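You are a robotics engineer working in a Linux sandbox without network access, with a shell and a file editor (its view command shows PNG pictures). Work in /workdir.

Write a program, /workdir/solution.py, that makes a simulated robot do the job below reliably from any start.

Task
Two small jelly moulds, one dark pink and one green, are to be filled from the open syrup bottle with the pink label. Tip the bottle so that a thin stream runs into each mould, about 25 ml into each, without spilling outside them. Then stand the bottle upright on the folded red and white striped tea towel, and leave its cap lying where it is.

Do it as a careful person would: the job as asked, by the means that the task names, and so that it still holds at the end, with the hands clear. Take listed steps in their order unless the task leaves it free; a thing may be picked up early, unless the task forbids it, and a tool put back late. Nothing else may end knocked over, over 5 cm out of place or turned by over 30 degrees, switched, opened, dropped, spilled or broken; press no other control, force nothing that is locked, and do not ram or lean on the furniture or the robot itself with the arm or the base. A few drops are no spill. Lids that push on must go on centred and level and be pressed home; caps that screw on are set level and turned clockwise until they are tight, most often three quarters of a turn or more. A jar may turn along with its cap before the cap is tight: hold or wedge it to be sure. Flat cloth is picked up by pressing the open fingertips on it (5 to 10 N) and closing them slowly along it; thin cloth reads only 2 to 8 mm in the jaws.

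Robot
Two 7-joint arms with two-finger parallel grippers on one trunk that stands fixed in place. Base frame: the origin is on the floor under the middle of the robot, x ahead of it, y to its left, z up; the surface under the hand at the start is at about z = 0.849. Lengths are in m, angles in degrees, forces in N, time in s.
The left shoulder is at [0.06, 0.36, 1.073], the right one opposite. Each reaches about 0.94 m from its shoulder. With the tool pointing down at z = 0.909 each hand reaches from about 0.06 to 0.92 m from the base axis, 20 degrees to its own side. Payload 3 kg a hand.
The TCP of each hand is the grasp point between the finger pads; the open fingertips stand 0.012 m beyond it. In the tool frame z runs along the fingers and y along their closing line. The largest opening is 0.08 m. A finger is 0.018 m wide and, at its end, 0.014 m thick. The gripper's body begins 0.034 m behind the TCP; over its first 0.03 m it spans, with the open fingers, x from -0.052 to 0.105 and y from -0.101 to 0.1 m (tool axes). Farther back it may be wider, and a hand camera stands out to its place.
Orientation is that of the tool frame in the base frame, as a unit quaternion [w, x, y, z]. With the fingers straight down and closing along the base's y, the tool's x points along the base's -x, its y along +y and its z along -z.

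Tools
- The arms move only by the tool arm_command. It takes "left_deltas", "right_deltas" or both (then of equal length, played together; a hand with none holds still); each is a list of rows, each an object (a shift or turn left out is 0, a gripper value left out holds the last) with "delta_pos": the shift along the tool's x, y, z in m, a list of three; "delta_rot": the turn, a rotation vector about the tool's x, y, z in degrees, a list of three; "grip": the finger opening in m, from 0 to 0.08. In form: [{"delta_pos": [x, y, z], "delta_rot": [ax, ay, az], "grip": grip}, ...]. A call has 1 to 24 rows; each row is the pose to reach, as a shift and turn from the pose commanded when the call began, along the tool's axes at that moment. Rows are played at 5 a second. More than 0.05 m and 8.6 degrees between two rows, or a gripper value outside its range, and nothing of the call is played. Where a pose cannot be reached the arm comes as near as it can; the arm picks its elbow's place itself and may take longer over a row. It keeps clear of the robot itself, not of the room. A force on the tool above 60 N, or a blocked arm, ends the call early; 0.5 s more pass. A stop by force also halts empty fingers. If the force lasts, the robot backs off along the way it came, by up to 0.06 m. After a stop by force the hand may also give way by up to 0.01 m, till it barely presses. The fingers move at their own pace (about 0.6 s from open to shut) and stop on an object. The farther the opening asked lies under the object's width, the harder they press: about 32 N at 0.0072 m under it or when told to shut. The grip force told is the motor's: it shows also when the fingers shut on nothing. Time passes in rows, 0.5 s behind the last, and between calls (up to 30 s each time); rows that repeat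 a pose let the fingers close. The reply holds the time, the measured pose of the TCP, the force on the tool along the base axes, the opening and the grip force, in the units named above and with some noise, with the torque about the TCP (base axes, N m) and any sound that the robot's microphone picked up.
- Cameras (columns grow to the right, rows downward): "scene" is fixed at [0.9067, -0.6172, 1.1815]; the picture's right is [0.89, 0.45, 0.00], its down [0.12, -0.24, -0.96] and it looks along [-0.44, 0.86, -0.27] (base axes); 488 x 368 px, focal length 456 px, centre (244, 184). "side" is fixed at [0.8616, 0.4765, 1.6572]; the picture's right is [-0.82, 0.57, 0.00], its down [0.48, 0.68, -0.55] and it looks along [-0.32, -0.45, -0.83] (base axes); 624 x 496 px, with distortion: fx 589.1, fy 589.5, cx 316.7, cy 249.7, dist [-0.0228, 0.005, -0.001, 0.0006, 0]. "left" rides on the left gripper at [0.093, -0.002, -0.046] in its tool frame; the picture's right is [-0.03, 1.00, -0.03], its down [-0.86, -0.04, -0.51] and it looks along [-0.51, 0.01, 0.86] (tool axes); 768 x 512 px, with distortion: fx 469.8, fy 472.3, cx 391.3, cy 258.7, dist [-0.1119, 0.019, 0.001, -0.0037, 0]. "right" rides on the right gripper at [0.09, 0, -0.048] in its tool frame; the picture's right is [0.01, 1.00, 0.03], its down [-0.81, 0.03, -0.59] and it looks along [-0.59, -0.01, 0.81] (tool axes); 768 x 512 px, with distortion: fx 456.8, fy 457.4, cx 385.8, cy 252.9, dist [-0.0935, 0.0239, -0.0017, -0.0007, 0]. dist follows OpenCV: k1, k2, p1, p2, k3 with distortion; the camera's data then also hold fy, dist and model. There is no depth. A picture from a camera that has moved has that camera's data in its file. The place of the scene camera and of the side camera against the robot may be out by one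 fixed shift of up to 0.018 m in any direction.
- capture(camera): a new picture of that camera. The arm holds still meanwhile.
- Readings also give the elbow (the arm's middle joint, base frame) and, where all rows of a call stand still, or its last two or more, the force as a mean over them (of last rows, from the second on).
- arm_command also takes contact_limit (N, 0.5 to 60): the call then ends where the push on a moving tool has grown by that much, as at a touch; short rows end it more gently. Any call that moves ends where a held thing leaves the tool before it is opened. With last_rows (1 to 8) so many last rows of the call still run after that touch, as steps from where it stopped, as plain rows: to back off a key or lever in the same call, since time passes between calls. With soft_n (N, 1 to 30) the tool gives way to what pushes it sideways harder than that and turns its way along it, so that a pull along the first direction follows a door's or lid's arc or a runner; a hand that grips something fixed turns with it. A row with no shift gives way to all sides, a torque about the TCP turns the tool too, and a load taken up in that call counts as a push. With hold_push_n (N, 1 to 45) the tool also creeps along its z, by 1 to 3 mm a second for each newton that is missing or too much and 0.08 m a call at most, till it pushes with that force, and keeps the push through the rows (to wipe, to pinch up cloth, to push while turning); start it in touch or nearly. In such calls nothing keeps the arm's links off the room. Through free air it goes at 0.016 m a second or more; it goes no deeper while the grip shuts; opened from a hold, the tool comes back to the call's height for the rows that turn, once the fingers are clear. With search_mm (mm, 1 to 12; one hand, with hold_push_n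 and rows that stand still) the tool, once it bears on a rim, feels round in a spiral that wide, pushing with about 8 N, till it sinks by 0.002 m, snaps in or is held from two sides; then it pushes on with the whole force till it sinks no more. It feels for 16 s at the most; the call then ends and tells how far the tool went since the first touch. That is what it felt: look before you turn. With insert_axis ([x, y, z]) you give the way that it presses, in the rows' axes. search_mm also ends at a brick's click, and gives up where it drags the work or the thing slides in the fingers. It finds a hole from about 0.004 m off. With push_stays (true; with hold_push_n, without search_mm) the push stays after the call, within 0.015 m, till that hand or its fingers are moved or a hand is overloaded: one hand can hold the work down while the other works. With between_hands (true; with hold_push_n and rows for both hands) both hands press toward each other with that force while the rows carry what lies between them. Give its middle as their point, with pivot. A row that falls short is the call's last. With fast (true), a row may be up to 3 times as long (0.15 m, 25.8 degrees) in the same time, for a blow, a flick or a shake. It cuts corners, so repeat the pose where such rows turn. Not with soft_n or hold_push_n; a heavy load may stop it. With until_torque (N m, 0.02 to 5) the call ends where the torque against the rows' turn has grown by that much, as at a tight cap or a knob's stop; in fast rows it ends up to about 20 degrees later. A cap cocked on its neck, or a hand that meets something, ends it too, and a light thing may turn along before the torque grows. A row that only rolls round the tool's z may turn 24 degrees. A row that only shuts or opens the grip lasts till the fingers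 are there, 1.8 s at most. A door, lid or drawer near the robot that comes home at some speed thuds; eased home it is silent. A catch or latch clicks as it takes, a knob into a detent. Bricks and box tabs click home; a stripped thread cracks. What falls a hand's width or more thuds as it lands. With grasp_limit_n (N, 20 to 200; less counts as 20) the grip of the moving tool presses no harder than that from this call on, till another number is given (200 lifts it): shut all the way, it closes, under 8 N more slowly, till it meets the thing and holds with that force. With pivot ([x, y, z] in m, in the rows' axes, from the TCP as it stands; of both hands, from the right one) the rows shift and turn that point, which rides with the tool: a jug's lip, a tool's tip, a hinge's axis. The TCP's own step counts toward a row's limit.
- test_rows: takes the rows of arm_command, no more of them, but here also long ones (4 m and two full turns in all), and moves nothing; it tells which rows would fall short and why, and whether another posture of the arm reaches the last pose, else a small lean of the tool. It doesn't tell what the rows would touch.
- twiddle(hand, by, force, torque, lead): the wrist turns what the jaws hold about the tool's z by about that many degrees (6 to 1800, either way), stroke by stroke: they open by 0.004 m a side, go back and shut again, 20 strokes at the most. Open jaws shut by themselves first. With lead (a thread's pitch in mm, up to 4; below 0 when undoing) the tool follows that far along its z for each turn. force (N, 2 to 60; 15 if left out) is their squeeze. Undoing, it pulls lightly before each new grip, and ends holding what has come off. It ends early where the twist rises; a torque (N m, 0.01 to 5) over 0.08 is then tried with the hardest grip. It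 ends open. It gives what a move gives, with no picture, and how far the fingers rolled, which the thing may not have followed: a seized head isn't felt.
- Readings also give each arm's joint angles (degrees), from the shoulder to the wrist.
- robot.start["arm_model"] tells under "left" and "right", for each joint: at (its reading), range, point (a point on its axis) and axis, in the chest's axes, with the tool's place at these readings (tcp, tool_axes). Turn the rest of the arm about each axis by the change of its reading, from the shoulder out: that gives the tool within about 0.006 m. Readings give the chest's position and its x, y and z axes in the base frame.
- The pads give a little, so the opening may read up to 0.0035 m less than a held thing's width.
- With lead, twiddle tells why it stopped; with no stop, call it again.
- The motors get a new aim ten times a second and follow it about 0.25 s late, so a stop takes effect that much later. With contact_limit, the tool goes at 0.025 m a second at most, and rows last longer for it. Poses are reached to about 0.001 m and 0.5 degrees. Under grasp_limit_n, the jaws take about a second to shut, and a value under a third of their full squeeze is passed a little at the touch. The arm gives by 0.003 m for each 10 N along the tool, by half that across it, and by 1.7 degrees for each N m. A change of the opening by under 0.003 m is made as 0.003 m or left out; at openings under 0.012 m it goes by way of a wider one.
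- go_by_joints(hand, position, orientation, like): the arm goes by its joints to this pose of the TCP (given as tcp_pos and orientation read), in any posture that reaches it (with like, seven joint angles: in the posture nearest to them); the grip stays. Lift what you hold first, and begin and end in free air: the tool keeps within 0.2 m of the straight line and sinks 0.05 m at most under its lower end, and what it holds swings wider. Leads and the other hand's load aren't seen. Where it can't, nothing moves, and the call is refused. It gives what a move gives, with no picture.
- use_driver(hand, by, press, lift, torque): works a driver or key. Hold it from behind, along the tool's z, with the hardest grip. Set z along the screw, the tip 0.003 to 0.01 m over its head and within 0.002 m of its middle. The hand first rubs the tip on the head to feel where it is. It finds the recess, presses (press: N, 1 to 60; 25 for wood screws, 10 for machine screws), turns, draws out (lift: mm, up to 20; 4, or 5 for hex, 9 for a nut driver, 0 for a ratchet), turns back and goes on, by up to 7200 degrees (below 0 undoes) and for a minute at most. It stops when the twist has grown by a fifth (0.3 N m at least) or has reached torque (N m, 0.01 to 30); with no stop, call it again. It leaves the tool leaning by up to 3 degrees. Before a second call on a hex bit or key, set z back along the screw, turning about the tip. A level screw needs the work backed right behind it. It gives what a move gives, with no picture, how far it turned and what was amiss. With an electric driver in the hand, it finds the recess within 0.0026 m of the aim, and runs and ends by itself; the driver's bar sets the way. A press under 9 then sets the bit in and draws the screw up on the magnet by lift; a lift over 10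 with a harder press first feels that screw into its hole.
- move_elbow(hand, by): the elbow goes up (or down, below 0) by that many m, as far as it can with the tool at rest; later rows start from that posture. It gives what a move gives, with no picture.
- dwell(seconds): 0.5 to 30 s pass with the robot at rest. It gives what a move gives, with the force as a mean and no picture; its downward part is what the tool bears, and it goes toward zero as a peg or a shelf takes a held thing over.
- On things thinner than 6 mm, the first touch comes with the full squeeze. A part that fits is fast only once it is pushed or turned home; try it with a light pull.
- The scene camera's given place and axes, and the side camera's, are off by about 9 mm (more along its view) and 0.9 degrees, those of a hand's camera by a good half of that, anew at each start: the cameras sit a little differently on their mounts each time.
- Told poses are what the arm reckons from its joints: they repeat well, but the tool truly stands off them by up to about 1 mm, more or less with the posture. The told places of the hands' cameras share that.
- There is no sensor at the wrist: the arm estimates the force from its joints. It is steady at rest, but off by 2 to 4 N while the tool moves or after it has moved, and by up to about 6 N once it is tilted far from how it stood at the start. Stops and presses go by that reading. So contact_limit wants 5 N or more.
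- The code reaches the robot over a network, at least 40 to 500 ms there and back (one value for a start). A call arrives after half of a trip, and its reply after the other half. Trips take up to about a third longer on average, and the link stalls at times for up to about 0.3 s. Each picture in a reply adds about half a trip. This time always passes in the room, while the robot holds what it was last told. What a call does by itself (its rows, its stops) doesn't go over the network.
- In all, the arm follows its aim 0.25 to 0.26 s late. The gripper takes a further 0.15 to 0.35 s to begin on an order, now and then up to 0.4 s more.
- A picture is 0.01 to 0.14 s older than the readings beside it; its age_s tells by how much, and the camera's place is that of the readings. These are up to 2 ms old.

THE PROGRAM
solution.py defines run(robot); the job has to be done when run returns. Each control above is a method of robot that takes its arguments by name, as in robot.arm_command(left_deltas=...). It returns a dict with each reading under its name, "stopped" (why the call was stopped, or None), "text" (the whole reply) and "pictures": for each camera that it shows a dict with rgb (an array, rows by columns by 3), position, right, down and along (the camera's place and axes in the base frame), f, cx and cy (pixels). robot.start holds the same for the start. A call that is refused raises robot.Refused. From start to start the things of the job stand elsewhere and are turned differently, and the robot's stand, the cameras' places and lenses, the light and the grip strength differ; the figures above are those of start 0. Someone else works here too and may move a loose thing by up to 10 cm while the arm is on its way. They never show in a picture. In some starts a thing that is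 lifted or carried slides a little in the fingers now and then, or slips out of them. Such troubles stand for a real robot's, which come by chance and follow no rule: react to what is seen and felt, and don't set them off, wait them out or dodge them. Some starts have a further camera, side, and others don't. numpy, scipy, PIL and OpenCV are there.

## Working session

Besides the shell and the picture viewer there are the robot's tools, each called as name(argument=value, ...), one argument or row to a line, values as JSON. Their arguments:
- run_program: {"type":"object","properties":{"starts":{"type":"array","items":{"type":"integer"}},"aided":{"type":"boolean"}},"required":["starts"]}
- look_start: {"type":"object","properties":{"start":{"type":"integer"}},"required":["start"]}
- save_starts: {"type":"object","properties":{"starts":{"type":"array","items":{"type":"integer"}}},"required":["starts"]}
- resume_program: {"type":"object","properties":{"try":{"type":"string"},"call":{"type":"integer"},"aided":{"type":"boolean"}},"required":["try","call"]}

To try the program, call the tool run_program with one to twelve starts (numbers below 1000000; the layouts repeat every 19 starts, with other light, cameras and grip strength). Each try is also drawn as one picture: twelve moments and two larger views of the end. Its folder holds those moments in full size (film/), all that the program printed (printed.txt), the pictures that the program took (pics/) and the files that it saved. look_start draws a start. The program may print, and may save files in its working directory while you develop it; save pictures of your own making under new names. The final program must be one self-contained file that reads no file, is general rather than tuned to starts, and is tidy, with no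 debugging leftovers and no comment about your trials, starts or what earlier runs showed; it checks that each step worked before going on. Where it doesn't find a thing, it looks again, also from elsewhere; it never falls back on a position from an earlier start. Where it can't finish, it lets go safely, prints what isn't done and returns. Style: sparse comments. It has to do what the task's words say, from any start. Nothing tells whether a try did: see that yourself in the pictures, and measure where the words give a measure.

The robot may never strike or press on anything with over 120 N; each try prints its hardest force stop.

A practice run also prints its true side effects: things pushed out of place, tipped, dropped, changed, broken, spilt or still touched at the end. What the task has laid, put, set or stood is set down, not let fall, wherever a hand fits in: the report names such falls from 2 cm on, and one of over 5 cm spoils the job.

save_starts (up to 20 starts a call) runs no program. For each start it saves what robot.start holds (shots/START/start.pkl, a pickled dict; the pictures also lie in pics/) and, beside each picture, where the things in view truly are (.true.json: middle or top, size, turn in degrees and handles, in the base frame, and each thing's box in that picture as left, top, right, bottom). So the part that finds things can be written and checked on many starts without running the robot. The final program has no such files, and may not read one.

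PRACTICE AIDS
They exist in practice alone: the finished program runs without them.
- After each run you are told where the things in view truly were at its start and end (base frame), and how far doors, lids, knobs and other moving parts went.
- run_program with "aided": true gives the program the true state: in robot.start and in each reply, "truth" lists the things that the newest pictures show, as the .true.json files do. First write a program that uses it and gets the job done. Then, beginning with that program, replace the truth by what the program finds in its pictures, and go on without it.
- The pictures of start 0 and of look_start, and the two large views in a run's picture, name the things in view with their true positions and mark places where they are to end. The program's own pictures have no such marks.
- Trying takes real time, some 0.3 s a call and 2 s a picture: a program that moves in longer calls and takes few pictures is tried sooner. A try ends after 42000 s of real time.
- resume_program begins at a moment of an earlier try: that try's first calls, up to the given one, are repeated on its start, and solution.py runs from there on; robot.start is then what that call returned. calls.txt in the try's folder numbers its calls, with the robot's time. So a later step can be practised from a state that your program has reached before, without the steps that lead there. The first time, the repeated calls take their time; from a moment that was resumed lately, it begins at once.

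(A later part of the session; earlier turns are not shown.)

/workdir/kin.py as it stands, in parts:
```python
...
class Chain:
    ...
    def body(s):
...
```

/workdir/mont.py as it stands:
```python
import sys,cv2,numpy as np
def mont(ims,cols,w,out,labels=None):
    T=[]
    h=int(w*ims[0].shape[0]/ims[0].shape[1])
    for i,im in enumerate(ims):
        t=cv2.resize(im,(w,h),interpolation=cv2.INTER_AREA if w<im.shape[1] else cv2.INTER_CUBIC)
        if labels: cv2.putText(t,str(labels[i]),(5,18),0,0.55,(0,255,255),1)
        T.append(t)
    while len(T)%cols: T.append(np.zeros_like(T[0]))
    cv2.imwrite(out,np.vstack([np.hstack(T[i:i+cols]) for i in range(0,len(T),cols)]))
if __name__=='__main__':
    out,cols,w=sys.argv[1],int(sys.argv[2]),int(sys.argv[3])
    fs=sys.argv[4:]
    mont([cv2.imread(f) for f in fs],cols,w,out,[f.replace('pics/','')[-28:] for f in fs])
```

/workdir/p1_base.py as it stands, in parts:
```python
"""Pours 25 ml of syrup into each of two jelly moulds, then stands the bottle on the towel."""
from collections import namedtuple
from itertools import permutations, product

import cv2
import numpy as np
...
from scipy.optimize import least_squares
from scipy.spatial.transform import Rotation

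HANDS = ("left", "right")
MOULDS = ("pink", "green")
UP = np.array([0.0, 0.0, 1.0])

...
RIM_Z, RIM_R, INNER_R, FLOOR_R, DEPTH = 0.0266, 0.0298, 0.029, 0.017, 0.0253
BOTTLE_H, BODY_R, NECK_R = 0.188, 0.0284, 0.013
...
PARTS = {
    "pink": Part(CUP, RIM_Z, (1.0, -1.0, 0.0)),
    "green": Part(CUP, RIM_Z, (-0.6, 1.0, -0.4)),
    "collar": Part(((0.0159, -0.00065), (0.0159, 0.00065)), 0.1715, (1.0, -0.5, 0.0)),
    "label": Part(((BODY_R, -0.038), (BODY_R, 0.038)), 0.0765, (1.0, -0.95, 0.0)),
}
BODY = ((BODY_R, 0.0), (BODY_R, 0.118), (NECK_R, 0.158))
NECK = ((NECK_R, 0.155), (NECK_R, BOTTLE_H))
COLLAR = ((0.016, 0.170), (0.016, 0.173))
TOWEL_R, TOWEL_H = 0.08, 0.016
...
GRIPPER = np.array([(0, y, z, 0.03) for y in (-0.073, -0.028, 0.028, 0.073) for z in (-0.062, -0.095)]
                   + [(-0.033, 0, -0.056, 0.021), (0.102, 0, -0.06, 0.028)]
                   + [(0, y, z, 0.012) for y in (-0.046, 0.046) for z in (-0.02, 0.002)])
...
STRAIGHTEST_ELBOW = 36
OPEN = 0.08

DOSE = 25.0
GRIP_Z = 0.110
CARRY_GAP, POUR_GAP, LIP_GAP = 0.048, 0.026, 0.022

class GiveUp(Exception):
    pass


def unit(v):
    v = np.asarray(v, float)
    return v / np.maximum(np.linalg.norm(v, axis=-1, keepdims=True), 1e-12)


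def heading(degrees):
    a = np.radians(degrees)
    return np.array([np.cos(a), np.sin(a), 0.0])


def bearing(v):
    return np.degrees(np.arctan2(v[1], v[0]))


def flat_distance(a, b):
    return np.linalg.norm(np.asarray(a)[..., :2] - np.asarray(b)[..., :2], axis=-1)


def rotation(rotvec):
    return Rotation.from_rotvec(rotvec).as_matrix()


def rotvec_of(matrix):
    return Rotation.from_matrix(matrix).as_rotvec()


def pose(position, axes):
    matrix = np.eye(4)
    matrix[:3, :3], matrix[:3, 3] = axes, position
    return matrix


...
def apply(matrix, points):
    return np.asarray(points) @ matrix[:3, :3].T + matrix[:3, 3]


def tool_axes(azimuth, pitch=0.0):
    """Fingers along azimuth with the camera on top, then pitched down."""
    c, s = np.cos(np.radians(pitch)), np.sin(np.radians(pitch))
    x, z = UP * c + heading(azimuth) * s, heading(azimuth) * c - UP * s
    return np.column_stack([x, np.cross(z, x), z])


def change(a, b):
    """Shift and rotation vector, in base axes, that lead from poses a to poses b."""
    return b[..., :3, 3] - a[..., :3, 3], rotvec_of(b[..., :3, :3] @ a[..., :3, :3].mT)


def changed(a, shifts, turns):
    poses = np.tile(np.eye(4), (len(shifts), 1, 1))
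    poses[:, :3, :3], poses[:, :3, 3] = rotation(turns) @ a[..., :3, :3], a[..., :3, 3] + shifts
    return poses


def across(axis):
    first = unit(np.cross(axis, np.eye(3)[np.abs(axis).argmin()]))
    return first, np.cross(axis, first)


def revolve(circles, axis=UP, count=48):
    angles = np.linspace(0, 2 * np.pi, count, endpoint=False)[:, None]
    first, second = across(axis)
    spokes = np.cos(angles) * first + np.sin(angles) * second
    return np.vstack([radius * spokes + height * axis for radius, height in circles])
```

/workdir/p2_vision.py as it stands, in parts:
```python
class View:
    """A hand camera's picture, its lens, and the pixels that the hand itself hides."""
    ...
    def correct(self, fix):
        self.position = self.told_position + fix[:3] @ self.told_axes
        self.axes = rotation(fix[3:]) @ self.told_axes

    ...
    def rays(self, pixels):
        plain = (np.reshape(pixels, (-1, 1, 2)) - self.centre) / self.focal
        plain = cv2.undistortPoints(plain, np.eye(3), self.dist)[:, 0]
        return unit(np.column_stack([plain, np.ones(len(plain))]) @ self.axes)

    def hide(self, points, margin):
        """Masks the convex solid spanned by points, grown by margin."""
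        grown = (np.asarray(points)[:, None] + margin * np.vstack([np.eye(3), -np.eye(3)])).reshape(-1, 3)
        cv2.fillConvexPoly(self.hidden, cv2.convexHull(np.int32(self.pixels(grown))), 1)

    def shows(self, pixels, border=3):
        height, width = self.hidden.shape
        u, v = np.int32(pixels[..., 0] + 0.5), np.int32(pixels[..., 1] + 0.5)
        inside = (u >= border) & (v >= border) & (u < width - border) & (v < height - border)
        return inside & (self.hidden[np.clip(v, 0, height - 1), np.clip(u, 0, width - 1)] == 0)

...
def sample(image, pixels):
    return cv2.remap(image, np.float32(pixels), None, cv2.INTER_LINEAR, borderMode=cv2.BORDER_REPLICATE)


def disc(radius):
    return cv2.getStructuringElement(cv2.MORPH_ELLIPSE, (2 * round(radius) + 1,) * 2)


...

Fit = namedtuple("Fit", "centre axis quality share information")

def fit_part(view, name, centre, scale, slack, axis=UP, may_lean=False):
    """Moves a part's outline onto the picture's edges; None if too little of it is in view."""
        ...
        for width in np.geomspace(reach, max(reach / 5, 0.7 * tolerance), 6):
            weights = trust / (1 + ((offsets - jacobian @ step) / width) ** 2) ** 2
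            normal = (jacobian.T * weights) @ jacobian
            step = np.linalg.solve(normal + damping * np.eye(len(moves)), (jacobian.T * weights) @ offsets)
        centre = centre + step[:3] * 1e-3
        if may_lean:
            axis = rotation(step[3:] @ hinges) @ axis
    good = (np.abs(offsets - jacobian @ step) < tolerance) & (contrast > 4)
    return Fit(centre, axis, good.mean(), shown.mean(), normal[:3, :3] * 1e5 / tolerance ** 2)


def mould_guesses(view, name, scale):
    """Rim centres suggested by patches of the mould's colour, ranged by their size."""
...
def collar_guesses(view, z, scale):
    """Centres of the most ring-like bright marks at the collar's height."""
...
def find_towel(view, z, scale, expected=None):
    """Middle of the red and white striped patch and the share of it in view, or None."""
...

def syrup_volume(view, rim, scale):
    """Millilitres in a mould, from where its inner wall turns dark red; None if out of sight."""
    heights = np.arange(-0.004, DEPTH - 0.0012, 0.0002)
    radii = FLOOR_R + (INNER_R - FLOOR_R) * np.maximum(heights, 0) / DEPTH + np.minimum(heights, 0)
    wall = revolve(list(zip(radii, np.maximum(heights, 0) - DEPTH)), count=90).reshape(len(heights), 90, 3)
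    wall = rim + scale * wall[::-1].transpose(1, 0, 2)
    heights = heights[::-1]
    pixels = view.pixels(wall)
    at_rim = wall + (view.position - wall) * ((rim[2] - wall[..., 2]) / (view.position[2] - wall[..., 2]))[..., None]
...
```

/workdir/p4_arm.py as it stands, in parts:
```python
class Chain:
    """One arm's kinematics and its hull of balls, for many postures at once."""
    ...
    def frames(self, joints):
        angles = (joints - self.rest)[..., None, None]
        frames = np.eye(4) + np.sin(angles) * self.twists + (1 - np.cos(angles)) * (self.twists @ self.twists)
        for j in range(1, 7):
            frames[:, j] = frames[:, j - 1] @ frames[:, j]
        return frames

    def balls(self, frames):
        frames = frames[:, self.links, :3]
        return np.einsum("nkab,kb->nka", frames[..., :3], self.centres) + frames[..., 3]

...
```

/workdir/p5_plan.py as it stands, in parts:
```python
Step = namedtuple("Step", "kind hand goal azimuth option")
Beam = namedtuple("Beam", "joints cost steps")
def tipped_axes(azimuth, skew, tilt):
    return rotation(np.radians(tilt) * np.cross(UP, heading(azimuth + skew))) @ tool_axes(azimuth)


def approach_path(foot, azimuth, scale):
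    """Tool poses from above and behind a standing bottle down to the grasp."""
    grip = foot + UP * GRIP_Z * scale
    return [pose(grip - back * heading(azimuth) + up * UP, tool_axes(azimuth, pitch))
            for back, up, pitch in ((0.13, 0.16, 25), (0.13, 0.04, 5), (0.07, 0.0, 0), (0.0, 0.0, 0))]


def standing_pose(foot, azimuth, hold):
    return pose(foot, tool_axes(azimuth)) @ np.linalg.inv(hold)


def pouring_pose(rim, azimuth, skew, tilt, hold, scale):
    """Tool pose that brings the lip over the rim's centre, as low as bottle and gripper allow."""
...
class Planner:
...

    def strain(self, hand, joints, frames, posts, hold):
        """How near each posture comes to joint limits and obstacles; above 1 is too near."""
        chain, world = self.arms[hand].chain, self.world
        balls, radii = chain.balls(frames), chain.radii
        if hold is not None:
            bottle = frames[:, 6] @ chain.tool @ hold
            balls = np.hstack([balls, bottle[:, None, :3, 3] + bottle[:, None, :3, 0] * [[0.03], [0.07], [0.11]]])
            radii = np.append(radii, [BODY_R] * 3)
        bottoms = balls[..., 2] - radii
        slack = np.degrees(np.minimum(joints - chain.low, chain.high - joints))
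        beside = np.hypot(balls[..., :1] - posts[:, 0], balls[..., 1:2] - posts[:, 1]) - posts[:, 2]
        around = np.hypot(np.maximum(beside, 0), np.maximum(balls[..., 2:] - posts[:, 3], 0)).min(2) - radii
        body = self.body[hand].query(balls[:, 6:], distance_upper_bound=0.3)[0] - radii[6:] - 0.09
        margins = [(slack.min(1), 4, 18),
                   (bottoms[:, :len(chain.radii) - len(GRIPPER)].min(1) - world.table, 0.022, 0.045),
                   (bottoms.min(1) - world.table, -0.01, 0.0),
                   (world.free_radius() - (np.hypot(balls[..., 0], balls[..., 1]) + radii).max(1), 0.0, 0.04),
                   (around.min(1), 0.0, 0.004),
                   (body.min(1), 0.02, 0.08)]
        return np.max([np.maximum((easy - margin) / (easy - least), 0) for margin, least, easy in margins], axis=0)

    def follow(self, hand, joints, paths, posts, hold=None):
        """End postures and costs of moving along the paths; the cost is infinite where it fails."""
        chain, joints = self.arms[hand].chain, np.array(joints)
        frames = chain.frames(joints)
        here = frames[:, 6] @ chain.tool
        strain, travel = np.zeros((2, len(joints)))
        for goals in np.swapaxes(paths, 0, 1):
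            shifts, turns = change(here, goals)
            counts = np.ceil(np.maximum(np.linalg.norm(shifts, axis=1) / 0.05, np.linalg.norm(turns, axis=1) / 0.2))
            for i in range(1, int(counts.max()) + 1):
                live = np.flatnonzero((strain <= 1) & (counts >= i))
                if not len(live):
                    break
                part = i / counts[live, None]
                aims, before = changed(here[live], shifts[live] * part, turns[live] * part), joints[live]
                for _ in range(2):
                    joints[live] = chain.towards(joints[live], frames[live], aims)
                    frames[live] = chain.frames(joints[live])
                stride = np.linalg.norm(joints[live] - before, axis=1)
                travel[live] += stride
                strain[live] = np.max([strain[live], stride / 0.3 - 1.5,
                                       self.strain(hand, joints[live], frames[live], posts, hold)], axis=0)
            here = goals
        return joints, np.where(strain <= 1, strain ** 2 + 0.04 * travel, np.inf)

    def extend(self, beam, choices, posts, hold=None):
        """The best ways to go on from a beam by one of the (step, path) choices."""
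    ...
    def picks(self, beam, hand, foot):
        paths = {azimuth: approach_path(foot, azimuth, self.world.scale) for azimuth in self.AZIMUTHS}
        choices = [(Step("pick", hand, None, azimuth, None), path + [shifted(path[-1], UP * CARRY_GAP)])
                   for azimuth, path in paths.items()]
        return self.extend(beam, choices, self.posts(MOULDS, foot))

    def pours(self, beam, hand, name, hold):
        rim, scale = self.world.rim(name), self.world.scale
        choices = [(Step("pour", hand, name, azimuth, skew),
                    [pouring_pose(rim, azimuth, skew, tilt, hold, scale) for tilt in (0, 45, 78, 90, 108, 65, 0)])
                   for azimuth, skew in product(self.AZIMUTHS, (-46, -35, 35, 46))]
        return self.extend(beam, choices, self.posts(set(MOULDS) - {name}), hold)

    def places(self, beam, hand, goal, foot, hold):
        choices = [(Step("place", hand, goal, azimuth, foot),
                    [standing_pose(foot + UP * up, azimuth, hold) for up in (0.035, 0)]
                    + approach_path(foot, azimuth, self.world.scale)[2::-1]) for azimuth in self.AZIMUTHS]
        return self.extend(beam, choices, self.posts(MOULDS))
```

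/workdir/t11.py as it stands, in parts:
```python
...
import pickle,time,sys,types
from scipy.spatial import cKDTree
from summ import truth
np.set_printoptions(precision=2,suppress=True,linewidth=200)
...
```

```bash
cd /workdir && cat > p3_world.py <<'E'
Sighting = namedtuple("Sighting", "camera position axes offset weight height spot")


class World:
    """Where things stand, solved together with the counter's height and the cameras' mounting errors."""

    def __init__(self):
        self.fixes = dict(zip(HANDS, np.zeros((2, 6))))
        self.table, self.scale, self.towel = None, 1.0, None
        self.sightings, self.spots, self.spot_of = [], np.zeros((0, 2)), {}
        self.overviews = []

    def known(self):
        return set(self.spot_of) | ({"towel"} if self.towel is not None else set())

    def place(self, thing):
        if thing == "towel":
            return np.append(self.towel[:2], self.table + TOWEL_H * self.scale)
        return np.append(self.spots[self.spot_of[thing]], self.table)

    def rim(self, name):
        return self.place(name) + UP * RIM_Z * self.scale

    def free_radius(self):
        """How far from the robot the room is taken to be free of walls."""
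        return max([0.98] + [np.hypot(*self.place(thing)[:2]) + 0.07 for thing in self.known()])

    def misfits(self, values):
        seen = Sighting(*map(np.array, zip(*self.sightings)))
        fixes, (table, scale) = values[:12].reshape(2, 6)[seen.camera], values[12:14]
        centres = np.column_stack([values[14:].reshape(-1, 2)[seen.spot], table + scale * seen.height])
        local = seen.axes @ (centres - seen.position)[..., None] - fixes[:, :3, None]
        return (seen.weight @ (rotation(fixes[:, 3:]) @ local / scale - seen.offset[..., None]))[..., 0]

    def solve(self):
        """Fits all sightings at once; gives the newest one's misfit in standard deviations."""
        def residuals(values):
            misfits = self.misfits(values)
            size = (misfits ** 2).sum(1, keepdims=True) / 6 + 1e-9
            return np.concatenate([(misfits * np.sqrt(np.log1p(size) / size)).ravel(),
                                   values[:12] / np.tile(np.repeat([0.004, 0.007], 3), 2), [(values[13] - 1) / 0.04]])

        guess = np.concatenate([*self.fixes.values(), [self.table, self.scale], self.spots.ravel()])
        values = least_squares(residuals, guess, method="lm", ftol=1e-4).x
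        self.fixes = dict(zip(HANDS, values[:12].reshape(2, 6)))
        self.table, self.scale, self.spots = values[12], values[13], values[14:].reshape(-1, 2)
        return np.linalg.norm(self.misfits(values)[-1])

    def record(self, thing, part, fit, view):
        offset = view.axes @ (fit.centre - view.position)
        spread = np.linalg.inv(view.axes @ fit.information @ view.axes.T + 100 * np.eye(3))
        spread += (0.0004 ** 2 + 0.001 ** 2 * (offset @ offset)) * np.eye(3) + 0.012 ** 2 * np.outer(offset, offset)
        sighting = Sighting(HANDS.index(view.hand), view.told_position, view.told_axes, offset / fit.scale,
                            np.linalg.inv(np.linalg.cholesky(spread)), PARTS[part].height, self.spot_of.get(thing))
        if self.table is None:
            self.table = fit.centre[2] - sighting.height
        self.sightings.append(sighting)
        if sighting.spot is None or flat_distance(fit.centre, self.place(thing)) > 0.04 or self.solve() > 5:
            self.spot_of[thing] = len(self.spots)
            self.sightings[-1] = sighting._replace(spot=len(self.spots))
            self.spots = np.vstack([self.spots, fit.centre[:2]])
            self.solve()

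    def plausible(self, thing, part, fit, view, quality, share):
        if fit is None or fit.quality < quality or fit.share < share or np.hypot(*fit.centre[:2]) > 1.25:
            return False
        if self.table is None:
            return fit.quality > 0.7 and fit.share > 0.95 and 0.15 < view.position[2] - fit.centre[2] < 0.65
        if thing in self.spot_of and flat_distance(fit.centre, self.place(thing)) > 0.3:
            return False
        off = fit.centre[2] - self.table - PARTS[part].height * self.scale
        return abs(off) < 0.012 + 0.05 * (view.position[2] - self.table)

    def sight_mould(self, view, name):
        guesses = mould_guesses(view, name, self.scale) + ([self.rim(name)] if name in self.spot_of else [])
        fits = [fit_part(view, name, guess, self.scale, 0.008) for guess in guesses]
        fits = [fit for fit in fits if self.plausible(name, name, fit, view, 0.6, 0.5)]
        return {name: max(fits, key=lambda fit: fit.quality)} if fits else {}

    def sight_bottle(self, view):
        collar_z, label_z = (self.table + PARTS[part].height * self.scale for part in ("collar", "label"))
        guesses = collar_guesses(view, collar_z, self.scale)
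        if "bottle" in self.spot_of:
            expected = np.append(self.place("bottle")[:2], collar_z)
            guesses += [expected + UP * rise for rise in (0, 0.003, -0.003)]
        fits = [fit_part(view, "collar", guess, self.scale, 0.003) for guess in guesses]
        fits = [fit for fit in fits if self.plausible("bottle", "collar", fit, view, 0.45, 0.5)]
        for collar in sorted(fits, key=lambda fit: -fit.quality):
            centre = collar.centre
            if view.position[2] > collar_z + 0.1:
                centre = centre + (view.position - centre) * (collar_z - centre[2]) / (view.position[2] - centre[2])
            label = fit_part(view, "label", np.append(centre[:2], label_z), self.scale, 0.008)
            if self.plausible("bottle", "label", label, view, 0.45, 0.3) and flat_distance(label.centre, centre) < 0.03:
                return {"label": label, "collar": collar}
        return {}

    def notice(self, view, things, bottle_stands=True):
        """Takes in which of the things the view shows, and gives those."""
        seen = set()
        for thing in (thing for thing in THINGS if thing in things):
            view.correct(self.fixes[view.hand])
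            clear = view
            if bottle_stands and "bottle" in self.spot_of:
                clear = view.without_bottle(self.place("bottle"), UP, self.scale, 0.003)
            fits = {}
            if thing in MOULDS:
                fits = self.sight_mould(clear, thing)
            elif thing == "bottle" and self.table is not None:
                fits = self.sight_bottle(view)
            elif self.table is not None:
                found = find_towel(clear, self.table + TOWEL_H * self.scale, self.scale, self.towel)
                if found and found[1] > 0.6:
                    self.towel = found[0]
                    seen.add(thing)
            for part, fit in fits.items():
                self.record(thing, part, fit, view)
                seen.add(thing)
        return seen

    def expect_bottle(self, foot):
        self.spot_of["bottle"] = len(self.spots)
        self.spots = np.vstack([self.spots, foot[:2]])

    def bare_spots(self, shoulders):
        """Free places on the counter, the handiest for both arms first."""
        places = np.array([self.place(thing) for thing in THINGS])
        outline = cv2.convexHull(np.float32(np.vstack([self.spots, places[:, :2]])))
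        low, high = outline[:, 0].min(0) - 0.08, outline[:, 0].max(0) + 0.08
        ranked = []
        for x, y in product(np.arange(low[0], high[0], 0.03), np.arange(low[1], high[1], 0.03)):
            spot = np.array([x, y, self.table])
            outside = -cv2.pointPolygonTest(outline, (float(x), float(y)), True)
            crowded = min(flat_distance(spot, self.place(name)) for name in MOULDS) < 0.13
            if outside > 0.1 or crowded or flat_distance(spot, self.towel) < 0.16:
                continue
            edges = [roughness(view, spot, max(outside, 0.065)) for view in self.overviews]
            edges = [edge for edge in edges if edge is not None]
            if edges and np.mean(edges) < 0.1:
                ranked.append((flat_distance(shoulders, spot).max() + 0.3 * max(outside, 0) + np.mean(edges), x, y))
        spots = []
        for _, x, y in sorted(ranked):
            if all(flat_distance((x, y), spot) > 0.07 for spot in spots):
                spots.append(np.array([x, y, self.table]))
        return spots[:4]


E
cat >> p4_arm.py <<'E'


class Arm:
    """Moves one arm through tool poses given in the base frame."""

    def __init__(self, robot, hand):
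        self.robot, self.hand, self.reading = robot, hand, robot.start
        self.side = 1 if hand == "left" else -1
        self.chain = Chain(robot.start, hand)
        self.shoulder = self.chain.points[0]
        self.home = pose(self.shoulder + [0.30, 0.16 * self.side, 0.25], tool_axes(180, 90))
        self.aim = self.tool()
        self.hold = None

    def read(self, name):
        return self.reading[f"{self.hand}_{name}"]

    def tool(self):
        return pose(self.read("tcp_pos"), Rotation.from_quat(np.roll(self.read("orientation"), -1)).as_matrix())

    def joints(self):
        return np.radians([self.read("joint angles")])

    def play(self, poses, grip=None, **options):
        """Plays the poses as rows, split where too far apart; False if the arm was stopped or fell short."""
        rows = [self.aim]
        for goal in poses:
            rows += list(leading(rows[-1], goal, np.linspace(0, 1, int(row_count(rows[-1], goal)) + 2)[1:]))
        for first in range(1, len(rows), MAX_ROWS):
            batch = rows[first:first + MAX_ROWS]
            deltas = [{"delta_pos": delta[:3, 3].tolist(), "delta_rot": np.degrees(rotvec_of(delta[:3, :3])).tolist()}
                      for delta in np.linalg.inv(self.aim) @ batch]
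            if grip is not None:
                deltas[0]["grip"] = grip
            self.reading = self.robot.arm_command(**{f"{self.hand}_deltas": deltas}, **options)
            self.aim = batch[-1]
            if self.reading["stopped"] or row_count(self.aim, self.tool()) > 0.4:
                self.aim = self.tool()
                return False
        return True

    def glide(self, goal, pace=1.0):
        """Goes straight to a pose, easing in and out of each call."""
        count = int(1.5 * row_count(self.aim, goal) / pace) + 2
        calls = -(-count // MAX_ROWS)
        even = np.linspace(0, 1, -(-count // calls) + 1)[1:]
        eased = np.concatenate([call + even ** 2 * (3 - 2 * even) for call in range(calls)]) / calls
        if not self.play(leading(self.aim, goal, eased)):
            raise Setback(f"the {self.hand} arm was held up")

    def grip(self, opening, **options):
        self.play([self.aim] * 4, opening, **options)

    def view(self, world, picture=None):
        picture = picture or self.robot.capture(camera=self.hand)["pictures"][self.hand]
        view, inner = View(picture, self.hand, world.fixes[self.hand]), self.read("opening") / 2 - 0.002
        outline = ((inner, 0.012), (inner + 0.016, 0.012), (inner, -0.04), (inner + 0.03, -0.04))
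        for side in (-1, 1):
            view.hide(apply(self.tool(), [(x, side * y, z) for x in (-0.011, 0.011) for y, z in outline]), 0.004)
        return view


E
python3 - <<'E'
s=open('/workdir/p1_base.py').read()
s=s.replace('''from collections import namedtuple
from itertools import permutations, product
''','''from collections import namedtuple
from copy import copy
from itertools import product
''').replace('from scipy.spatial.transform','from scipy.spatial import cKDTree\nfrom scipy.spatial.transform')
s=s.replace('''UP = np.array''','''THINGS = ("bottle", *MOULDS, "towel")
UP = np.array''').replace("OPEN = 0.08\n","OPEN, MAX_ROWS = 0.08, 24\n")
s=s.replace('''class GiveUp(Exception):
    pass
''','''class Setback(Exception):
    """A step didn't work out; the job is planned anew."""


class GiveUp(Exception):
    """The job can't be finished."""
''')
s=s.replace('''def across(''','''def leading(a, b, fractions):
    return changed(a, *(np.outer(fractions, part) for part in change(a, b)))


def row_count(a, b):
    """Distance between two poses, in rows at full pace."""
    shift, turn = change(a, b)
    return max(np.linalg.norm(shift) / 0.045, np.degrees(np.linalg.norm(turn)) / 8)


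def across(''')
open('/workdir/p1_base.py','w').write(s)
s=open('/workdir/p2_vision.py').read()
s=s.replace('''    def shows(self''','''    def without_bottle(self, foot, axis, scale, margin):
        view = copy(self)
        view.hidden = self.hidden.copy()
        for circles in (BODY, NECK, COLLAR):
            points = foot + scale * revolve(circles, axis)
            if ((points - self.position) @ self.axes[2]).min() > 0.005:
                view.hide(points, margin)
        return view

    def shows(self''')
s=s.replace('"centre axis quality share information"','"centre axis scale quality share information"').replace('Fit(centre, axis, good','Fit(centre, axis, scale, good')
s=s.replace('''def syrup_volume''','''def roughness(view, spot, radius):
    """Strongest edge on the counter around a spot; None if that isn't all in view."""
    step = 0.004
    inside = disc(radius / step) > 0
    x, y = (np.indices(inside.shape) - len(inside) // 2) * step
    pixels = view.pixels(spot + np.stack([x, y, 0 * x], -1))
    if not view.shows(pixels)[inside].all():
        return None
    logs = np.log(cv2.GaussianBlur(sample(view.smooth, pixels), (0, 0), 1.5) + 10)
    return np.hypot(*np.gradient(logs, axis=(0, 1)))[inside].max()


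def syrup_volume''')
open('/workdir/p2_vision.py','w').write(s.rstrip()+'\n\n\n')
s=open('/workdir/p5_plan.py').read()
s=s.replace("def strain(self, hand, joints, frames, posts, hold):","def strain(self, chain, joints, frames, posts, rest, hold):").replace("chain, world = self.arms[hand].chain, self.world\n        balls, radii = chain.balls(frames), chain.radii","world, balls, radii = self.world, chain.balls(frames), chain.radii")
s=s.replace("self.body[hand].query","rest.query").replace("self.strain(hand, joints[live], frames[live], posts, hold)","self.strain(chain, joints[live], frames[live], posts, rest, hold)")
s=s.replace("chain, joints = self.arms[hand].chain, np.array(joints)","chain, joints, rest = self.arms[hand].chain, np.array(joints), self.rest_of_robot(hand)")
s=s.replace('''    def strain(''','''    def rest_of_robot(self, hand):
        other = self.arms[HANDS[1 - HANDS.index(hand)]]
        columns = [arm.shoulder - UP * down for arm in self.arms.values() for down in (0, 0.1, 0.2)]
        limbs = other.chain.balls(other.chain.frames(other.joints()))[0, :-len(GRIPPER)]
        gripper = apply(other.aim, [(0.03, y, -0.05) for y in (-0.03, 0.03)])
        return cKDTree(np.vstack([columns, limbs, gripper]))

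    def strain(''')
s=s[:s.index('    def places(')]+'''    def places(self, beam, hand, goal, feet, hold):
        """Ways to stand the bottle on the first of these spots that is within reach."""
        for foot in feet:
            choices = [(Step("place", hand, goal, azimuth, foot),
                        [standing_pose(foot + UP * up, azimuth, hold) for up in (CARRY_GAP, 0)]
                        + approach_path(foot, azimuth, self.world.scale)[2::-1]) for azimuth in self.AZIMUTHS]
            ways = self.extend(beam, choices, self.posts(MOULDS))
            if ways.steps:
                return [(ways.cost[0], ways.steps[0])]
        return []

    def rounds(self, beam, hand, empty, hold):
        """The beams after each order of pours that this hand can make, with the number of moulds left."""
        if beam.steps:
            yield len(empty), hand, hold, beam
            for name in empty:
                yield from self.rounds(self.pours(beam, hand, name, hold), hand, set(empty) - {name}, hold)

    def next_step(self, empty):
        """First step of the best plan: straight to the towel if one hand can do it all, else via the counter."""
        world, rounds = self.world, []
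        holders = [arm for arm in self.arms.values() if arm.hold is not None]
        for arm in holders or self.arms.values():
            beam, hold = Beam(arm.joints(), np.zeros(1), [[]]), arm.hold
            if hold is None:
                beam = self.picks(beam, arm.hand, world.place("bottle"))
                hold = pose([-GRIP_Z * world.scale, 0, 0], np.eye(3))
            rounds += self.rounds(beam, arm.hand, empty, hold)
        towel, plans = world.place("towel"), []
        for left, hand, hold, beam in rounds:
            if not left:
                nearer = heading(bearing(self.arms[hand].shoulder - towel))
                plans += self.places(beam, hand, "towel", [towel + nearer * d for d in (0, 0.012, 0.024, 0.036)], hold)
        if not plans:
            spots = world.bare_spots([arm.shoulder for arm in self.arms.values()])
            for left, hand, hold, beam in rounds:
                plans += [(cost + 10 * left, steps) for cost, steps in self.places(beam, hand, "counter", spots, hold)]
        if not plans:
            raise GiveUp("no way was found for the arms to go on")
        return min(plans, key=lambda plan: plan[0])[1][0]

    def costs(self, arm, goals):
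        """Cost of going straight to each pose from where the arm is."""
        known = self.world.known()
        stands = "bottle" in known and arm.hold is None
        posts = self.posts(known & set(MOULDS), self.world.place("bottle") if stands else None)
        return self.follow(arm.hand, arm.joints().repeat(len(goals), 0), np.array(goals)[:, None], posts, arm.hold)[1]

    def viewpoints(self, arm, target):
        """Well-spread tool poses from which the camera has the target in view, the easiest first."""
        if arm.hold is None:
            stances = [(tool_axes(azimuth, pitch), 0, 0.42) for azimuth in range(0, 360, 15) for pitch in (90, 110)]
        else:
            stances = [(tipped_axes(azimuth, skew, 45), -np.sign(skew) * 0.6, distance)
                       for azimuth, skew, distance in product(self.AZIMUTHS, (-45, -10, 10, 45), (0.38, 0.45))]
        goals = [pose(target - axes @ apply(arm.camera, distance * unit([aside, 0, 1])), axes)
                 for axes, aside, distance in stances]
        costs, chosen = self.costs(arm, goals), []
        for i in np.argsort(costs)[:np.isfinite(costs).sum()]:
            if all(np.linalg.norm(change(goals[i], other)[1]) > (1.2 if arm.hold is None else 0.6) for other in chosen):
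                chosen.append(goals[i])
        return chosen


'''
open('/workdir/p5_plan.py','w').write(s)
s=open('/workdir/p4_arm.py').read()
s=s.replace('''        self.hold = None
''','''        picture = robot.start["pictures"][hand]
        lens = pose(picture["position"], np.transpose([picture[k] for k in ("right", "down", "along")]))
        self.camera = np.linalg.inv(self.aim) @ lens
        self.hold = None  # the bottle's pose in the tool frame while it is held
''')
open('/workdir/p4_arm.py','w').write(s)
E
cat > t12.py <<'E'
exec(''.join(open(f).read() for f in ('p1_base.py','p2_vision.py','p3_world.py','p4_arm.py','p5_plan.py')))
import pickle,types
from mont import mont
np.set_printoptions(precision=3,suppress=True,linewidth=200)
C=[]
for s in range(60):
    d=pickle.load(open(f'shots/{s}/start.pkl','rb'))
    for h in HANDS:
        a=Arm(types.SimpleNamespace(start=d),h); v=View(d['pictures'][h],h,np.zeros(6)); r=v.rays([[384,0]])[0]@a.aim[:3,:3]
        C.append((a.camera[0,3]+r[0]/r[2]*0.09,s,h,a.camera[:3,3],a.camera[:3,2]))
C.sort(key=lambda c:c[0])
for c in C[::12]+[C[-1]]: print(c)
ims=[];lab=[]
for c,skew in ((C[0],35),(C[0],-46),(C[60],-35),(C[60],46)):
    d=pickle.load(open(f'shots/{c[1]}/start.pkl','rb')); h=c[2]; a=Arm(types.SimpleNamespace(start=d),h)
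    hold=pose([-GRIP_Z,0,0],np.eye(3)); rim=np.array([0.6,0,0.9])
    for tilt in (30,45,60,72,82,92,102):
        t=pouring_pose(rim,0,skew,tilt,hold,1); cam=t@a.camera; b=t@hold
        p=dict(d['pictures'][h],position=cam[:3,3],right=cam[:3,0],down=cam[:3,1],along=cam[:3,2]); v=View(p,h,np.zeros(6)).without_bottle(b[:3,3],b[:3,0],1,0.001)
        im=np.dstack([v.hidden*90]*3)
        for cir,col in (((RIM_R,0),(0,255,0)),((0.0253,-0.0077),(0,0,255)),((FLOOR_R,-DEPTH),(255,100,0))): cv2.polylines(im,[np.int32(v.pixels(rim+revolve([cir])))],True,col,3)
        cv2.rectangle(im,(0,0),(767,511),(255,255,255),2)
        ims.append(im); lab.append(f'{skew} {tilt} lip {(apply(b,[BOTTLE_H,0,0])[2]-NECK_R*np.sin(np.radians(tilt))-.9)*1000:.0f}')
mont(ims,7,270,'v/geo.png',lab)
E
python3 t12.py
```

```text
(np.float64(0.0693539087097808), 55, 'left', array([ 0.083, -0.004, -0.043]), array([-0.625,  0.023,  0.78 ]))
(np.float64(0.07724372135492182), 47, 'right', array([ 0.09 ,  0.002, -0.048]), array([-0.609,  0.027,  0.793]))
(np.float64(0.07966786503707815), 42, 'right', array([ 0.088, -0.007, -0.047]), array([-0.575, -0.041,  0.817]))
(np.float64(0.08199878360771823), 11, 'left', array([ 0.092,  0.003, -0.045]), array([-0.626, -0.026,  0.779]))
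(np.float64(0.08432386626233895), 58, 'right', array([ 0.088, -0.   , -0.047]), array([-0.563, -0.011,  0.826]))
(np.float64(0.08544194794371886), 49, 'left', array([ 0.095,  0.003, -0.048]), array([-0.582, -0.033,  0.812]))
(np.float64(0.08705177360355025), 43, 'right', array([ 0.089, -0.002, -0.043]), array([-0.572,  0.064,  0.818]))
(np.float64(0.08886204577843229), 24, 'left', array([ 0.093, -0.006, -0.048]), array([-0.56 ,  0.001,  0.829]))
(np.float64(0.09112863896845969), 25, 'left', array([ 0.092,  0.001, -0.042]), array([-0.569, -0.004,  0.822]))
(np.float64(0.09449004704319998), 57, 'right', array([ 0.092, -0.002, -0.044]), array([-0.504,  0.026,  0.863]))
(np.float64(0.10486452537481059), 13, 'left', array([ 0.093, -0.003, -0.047]), array([-0.49 , -0.035,  0.871]))
```

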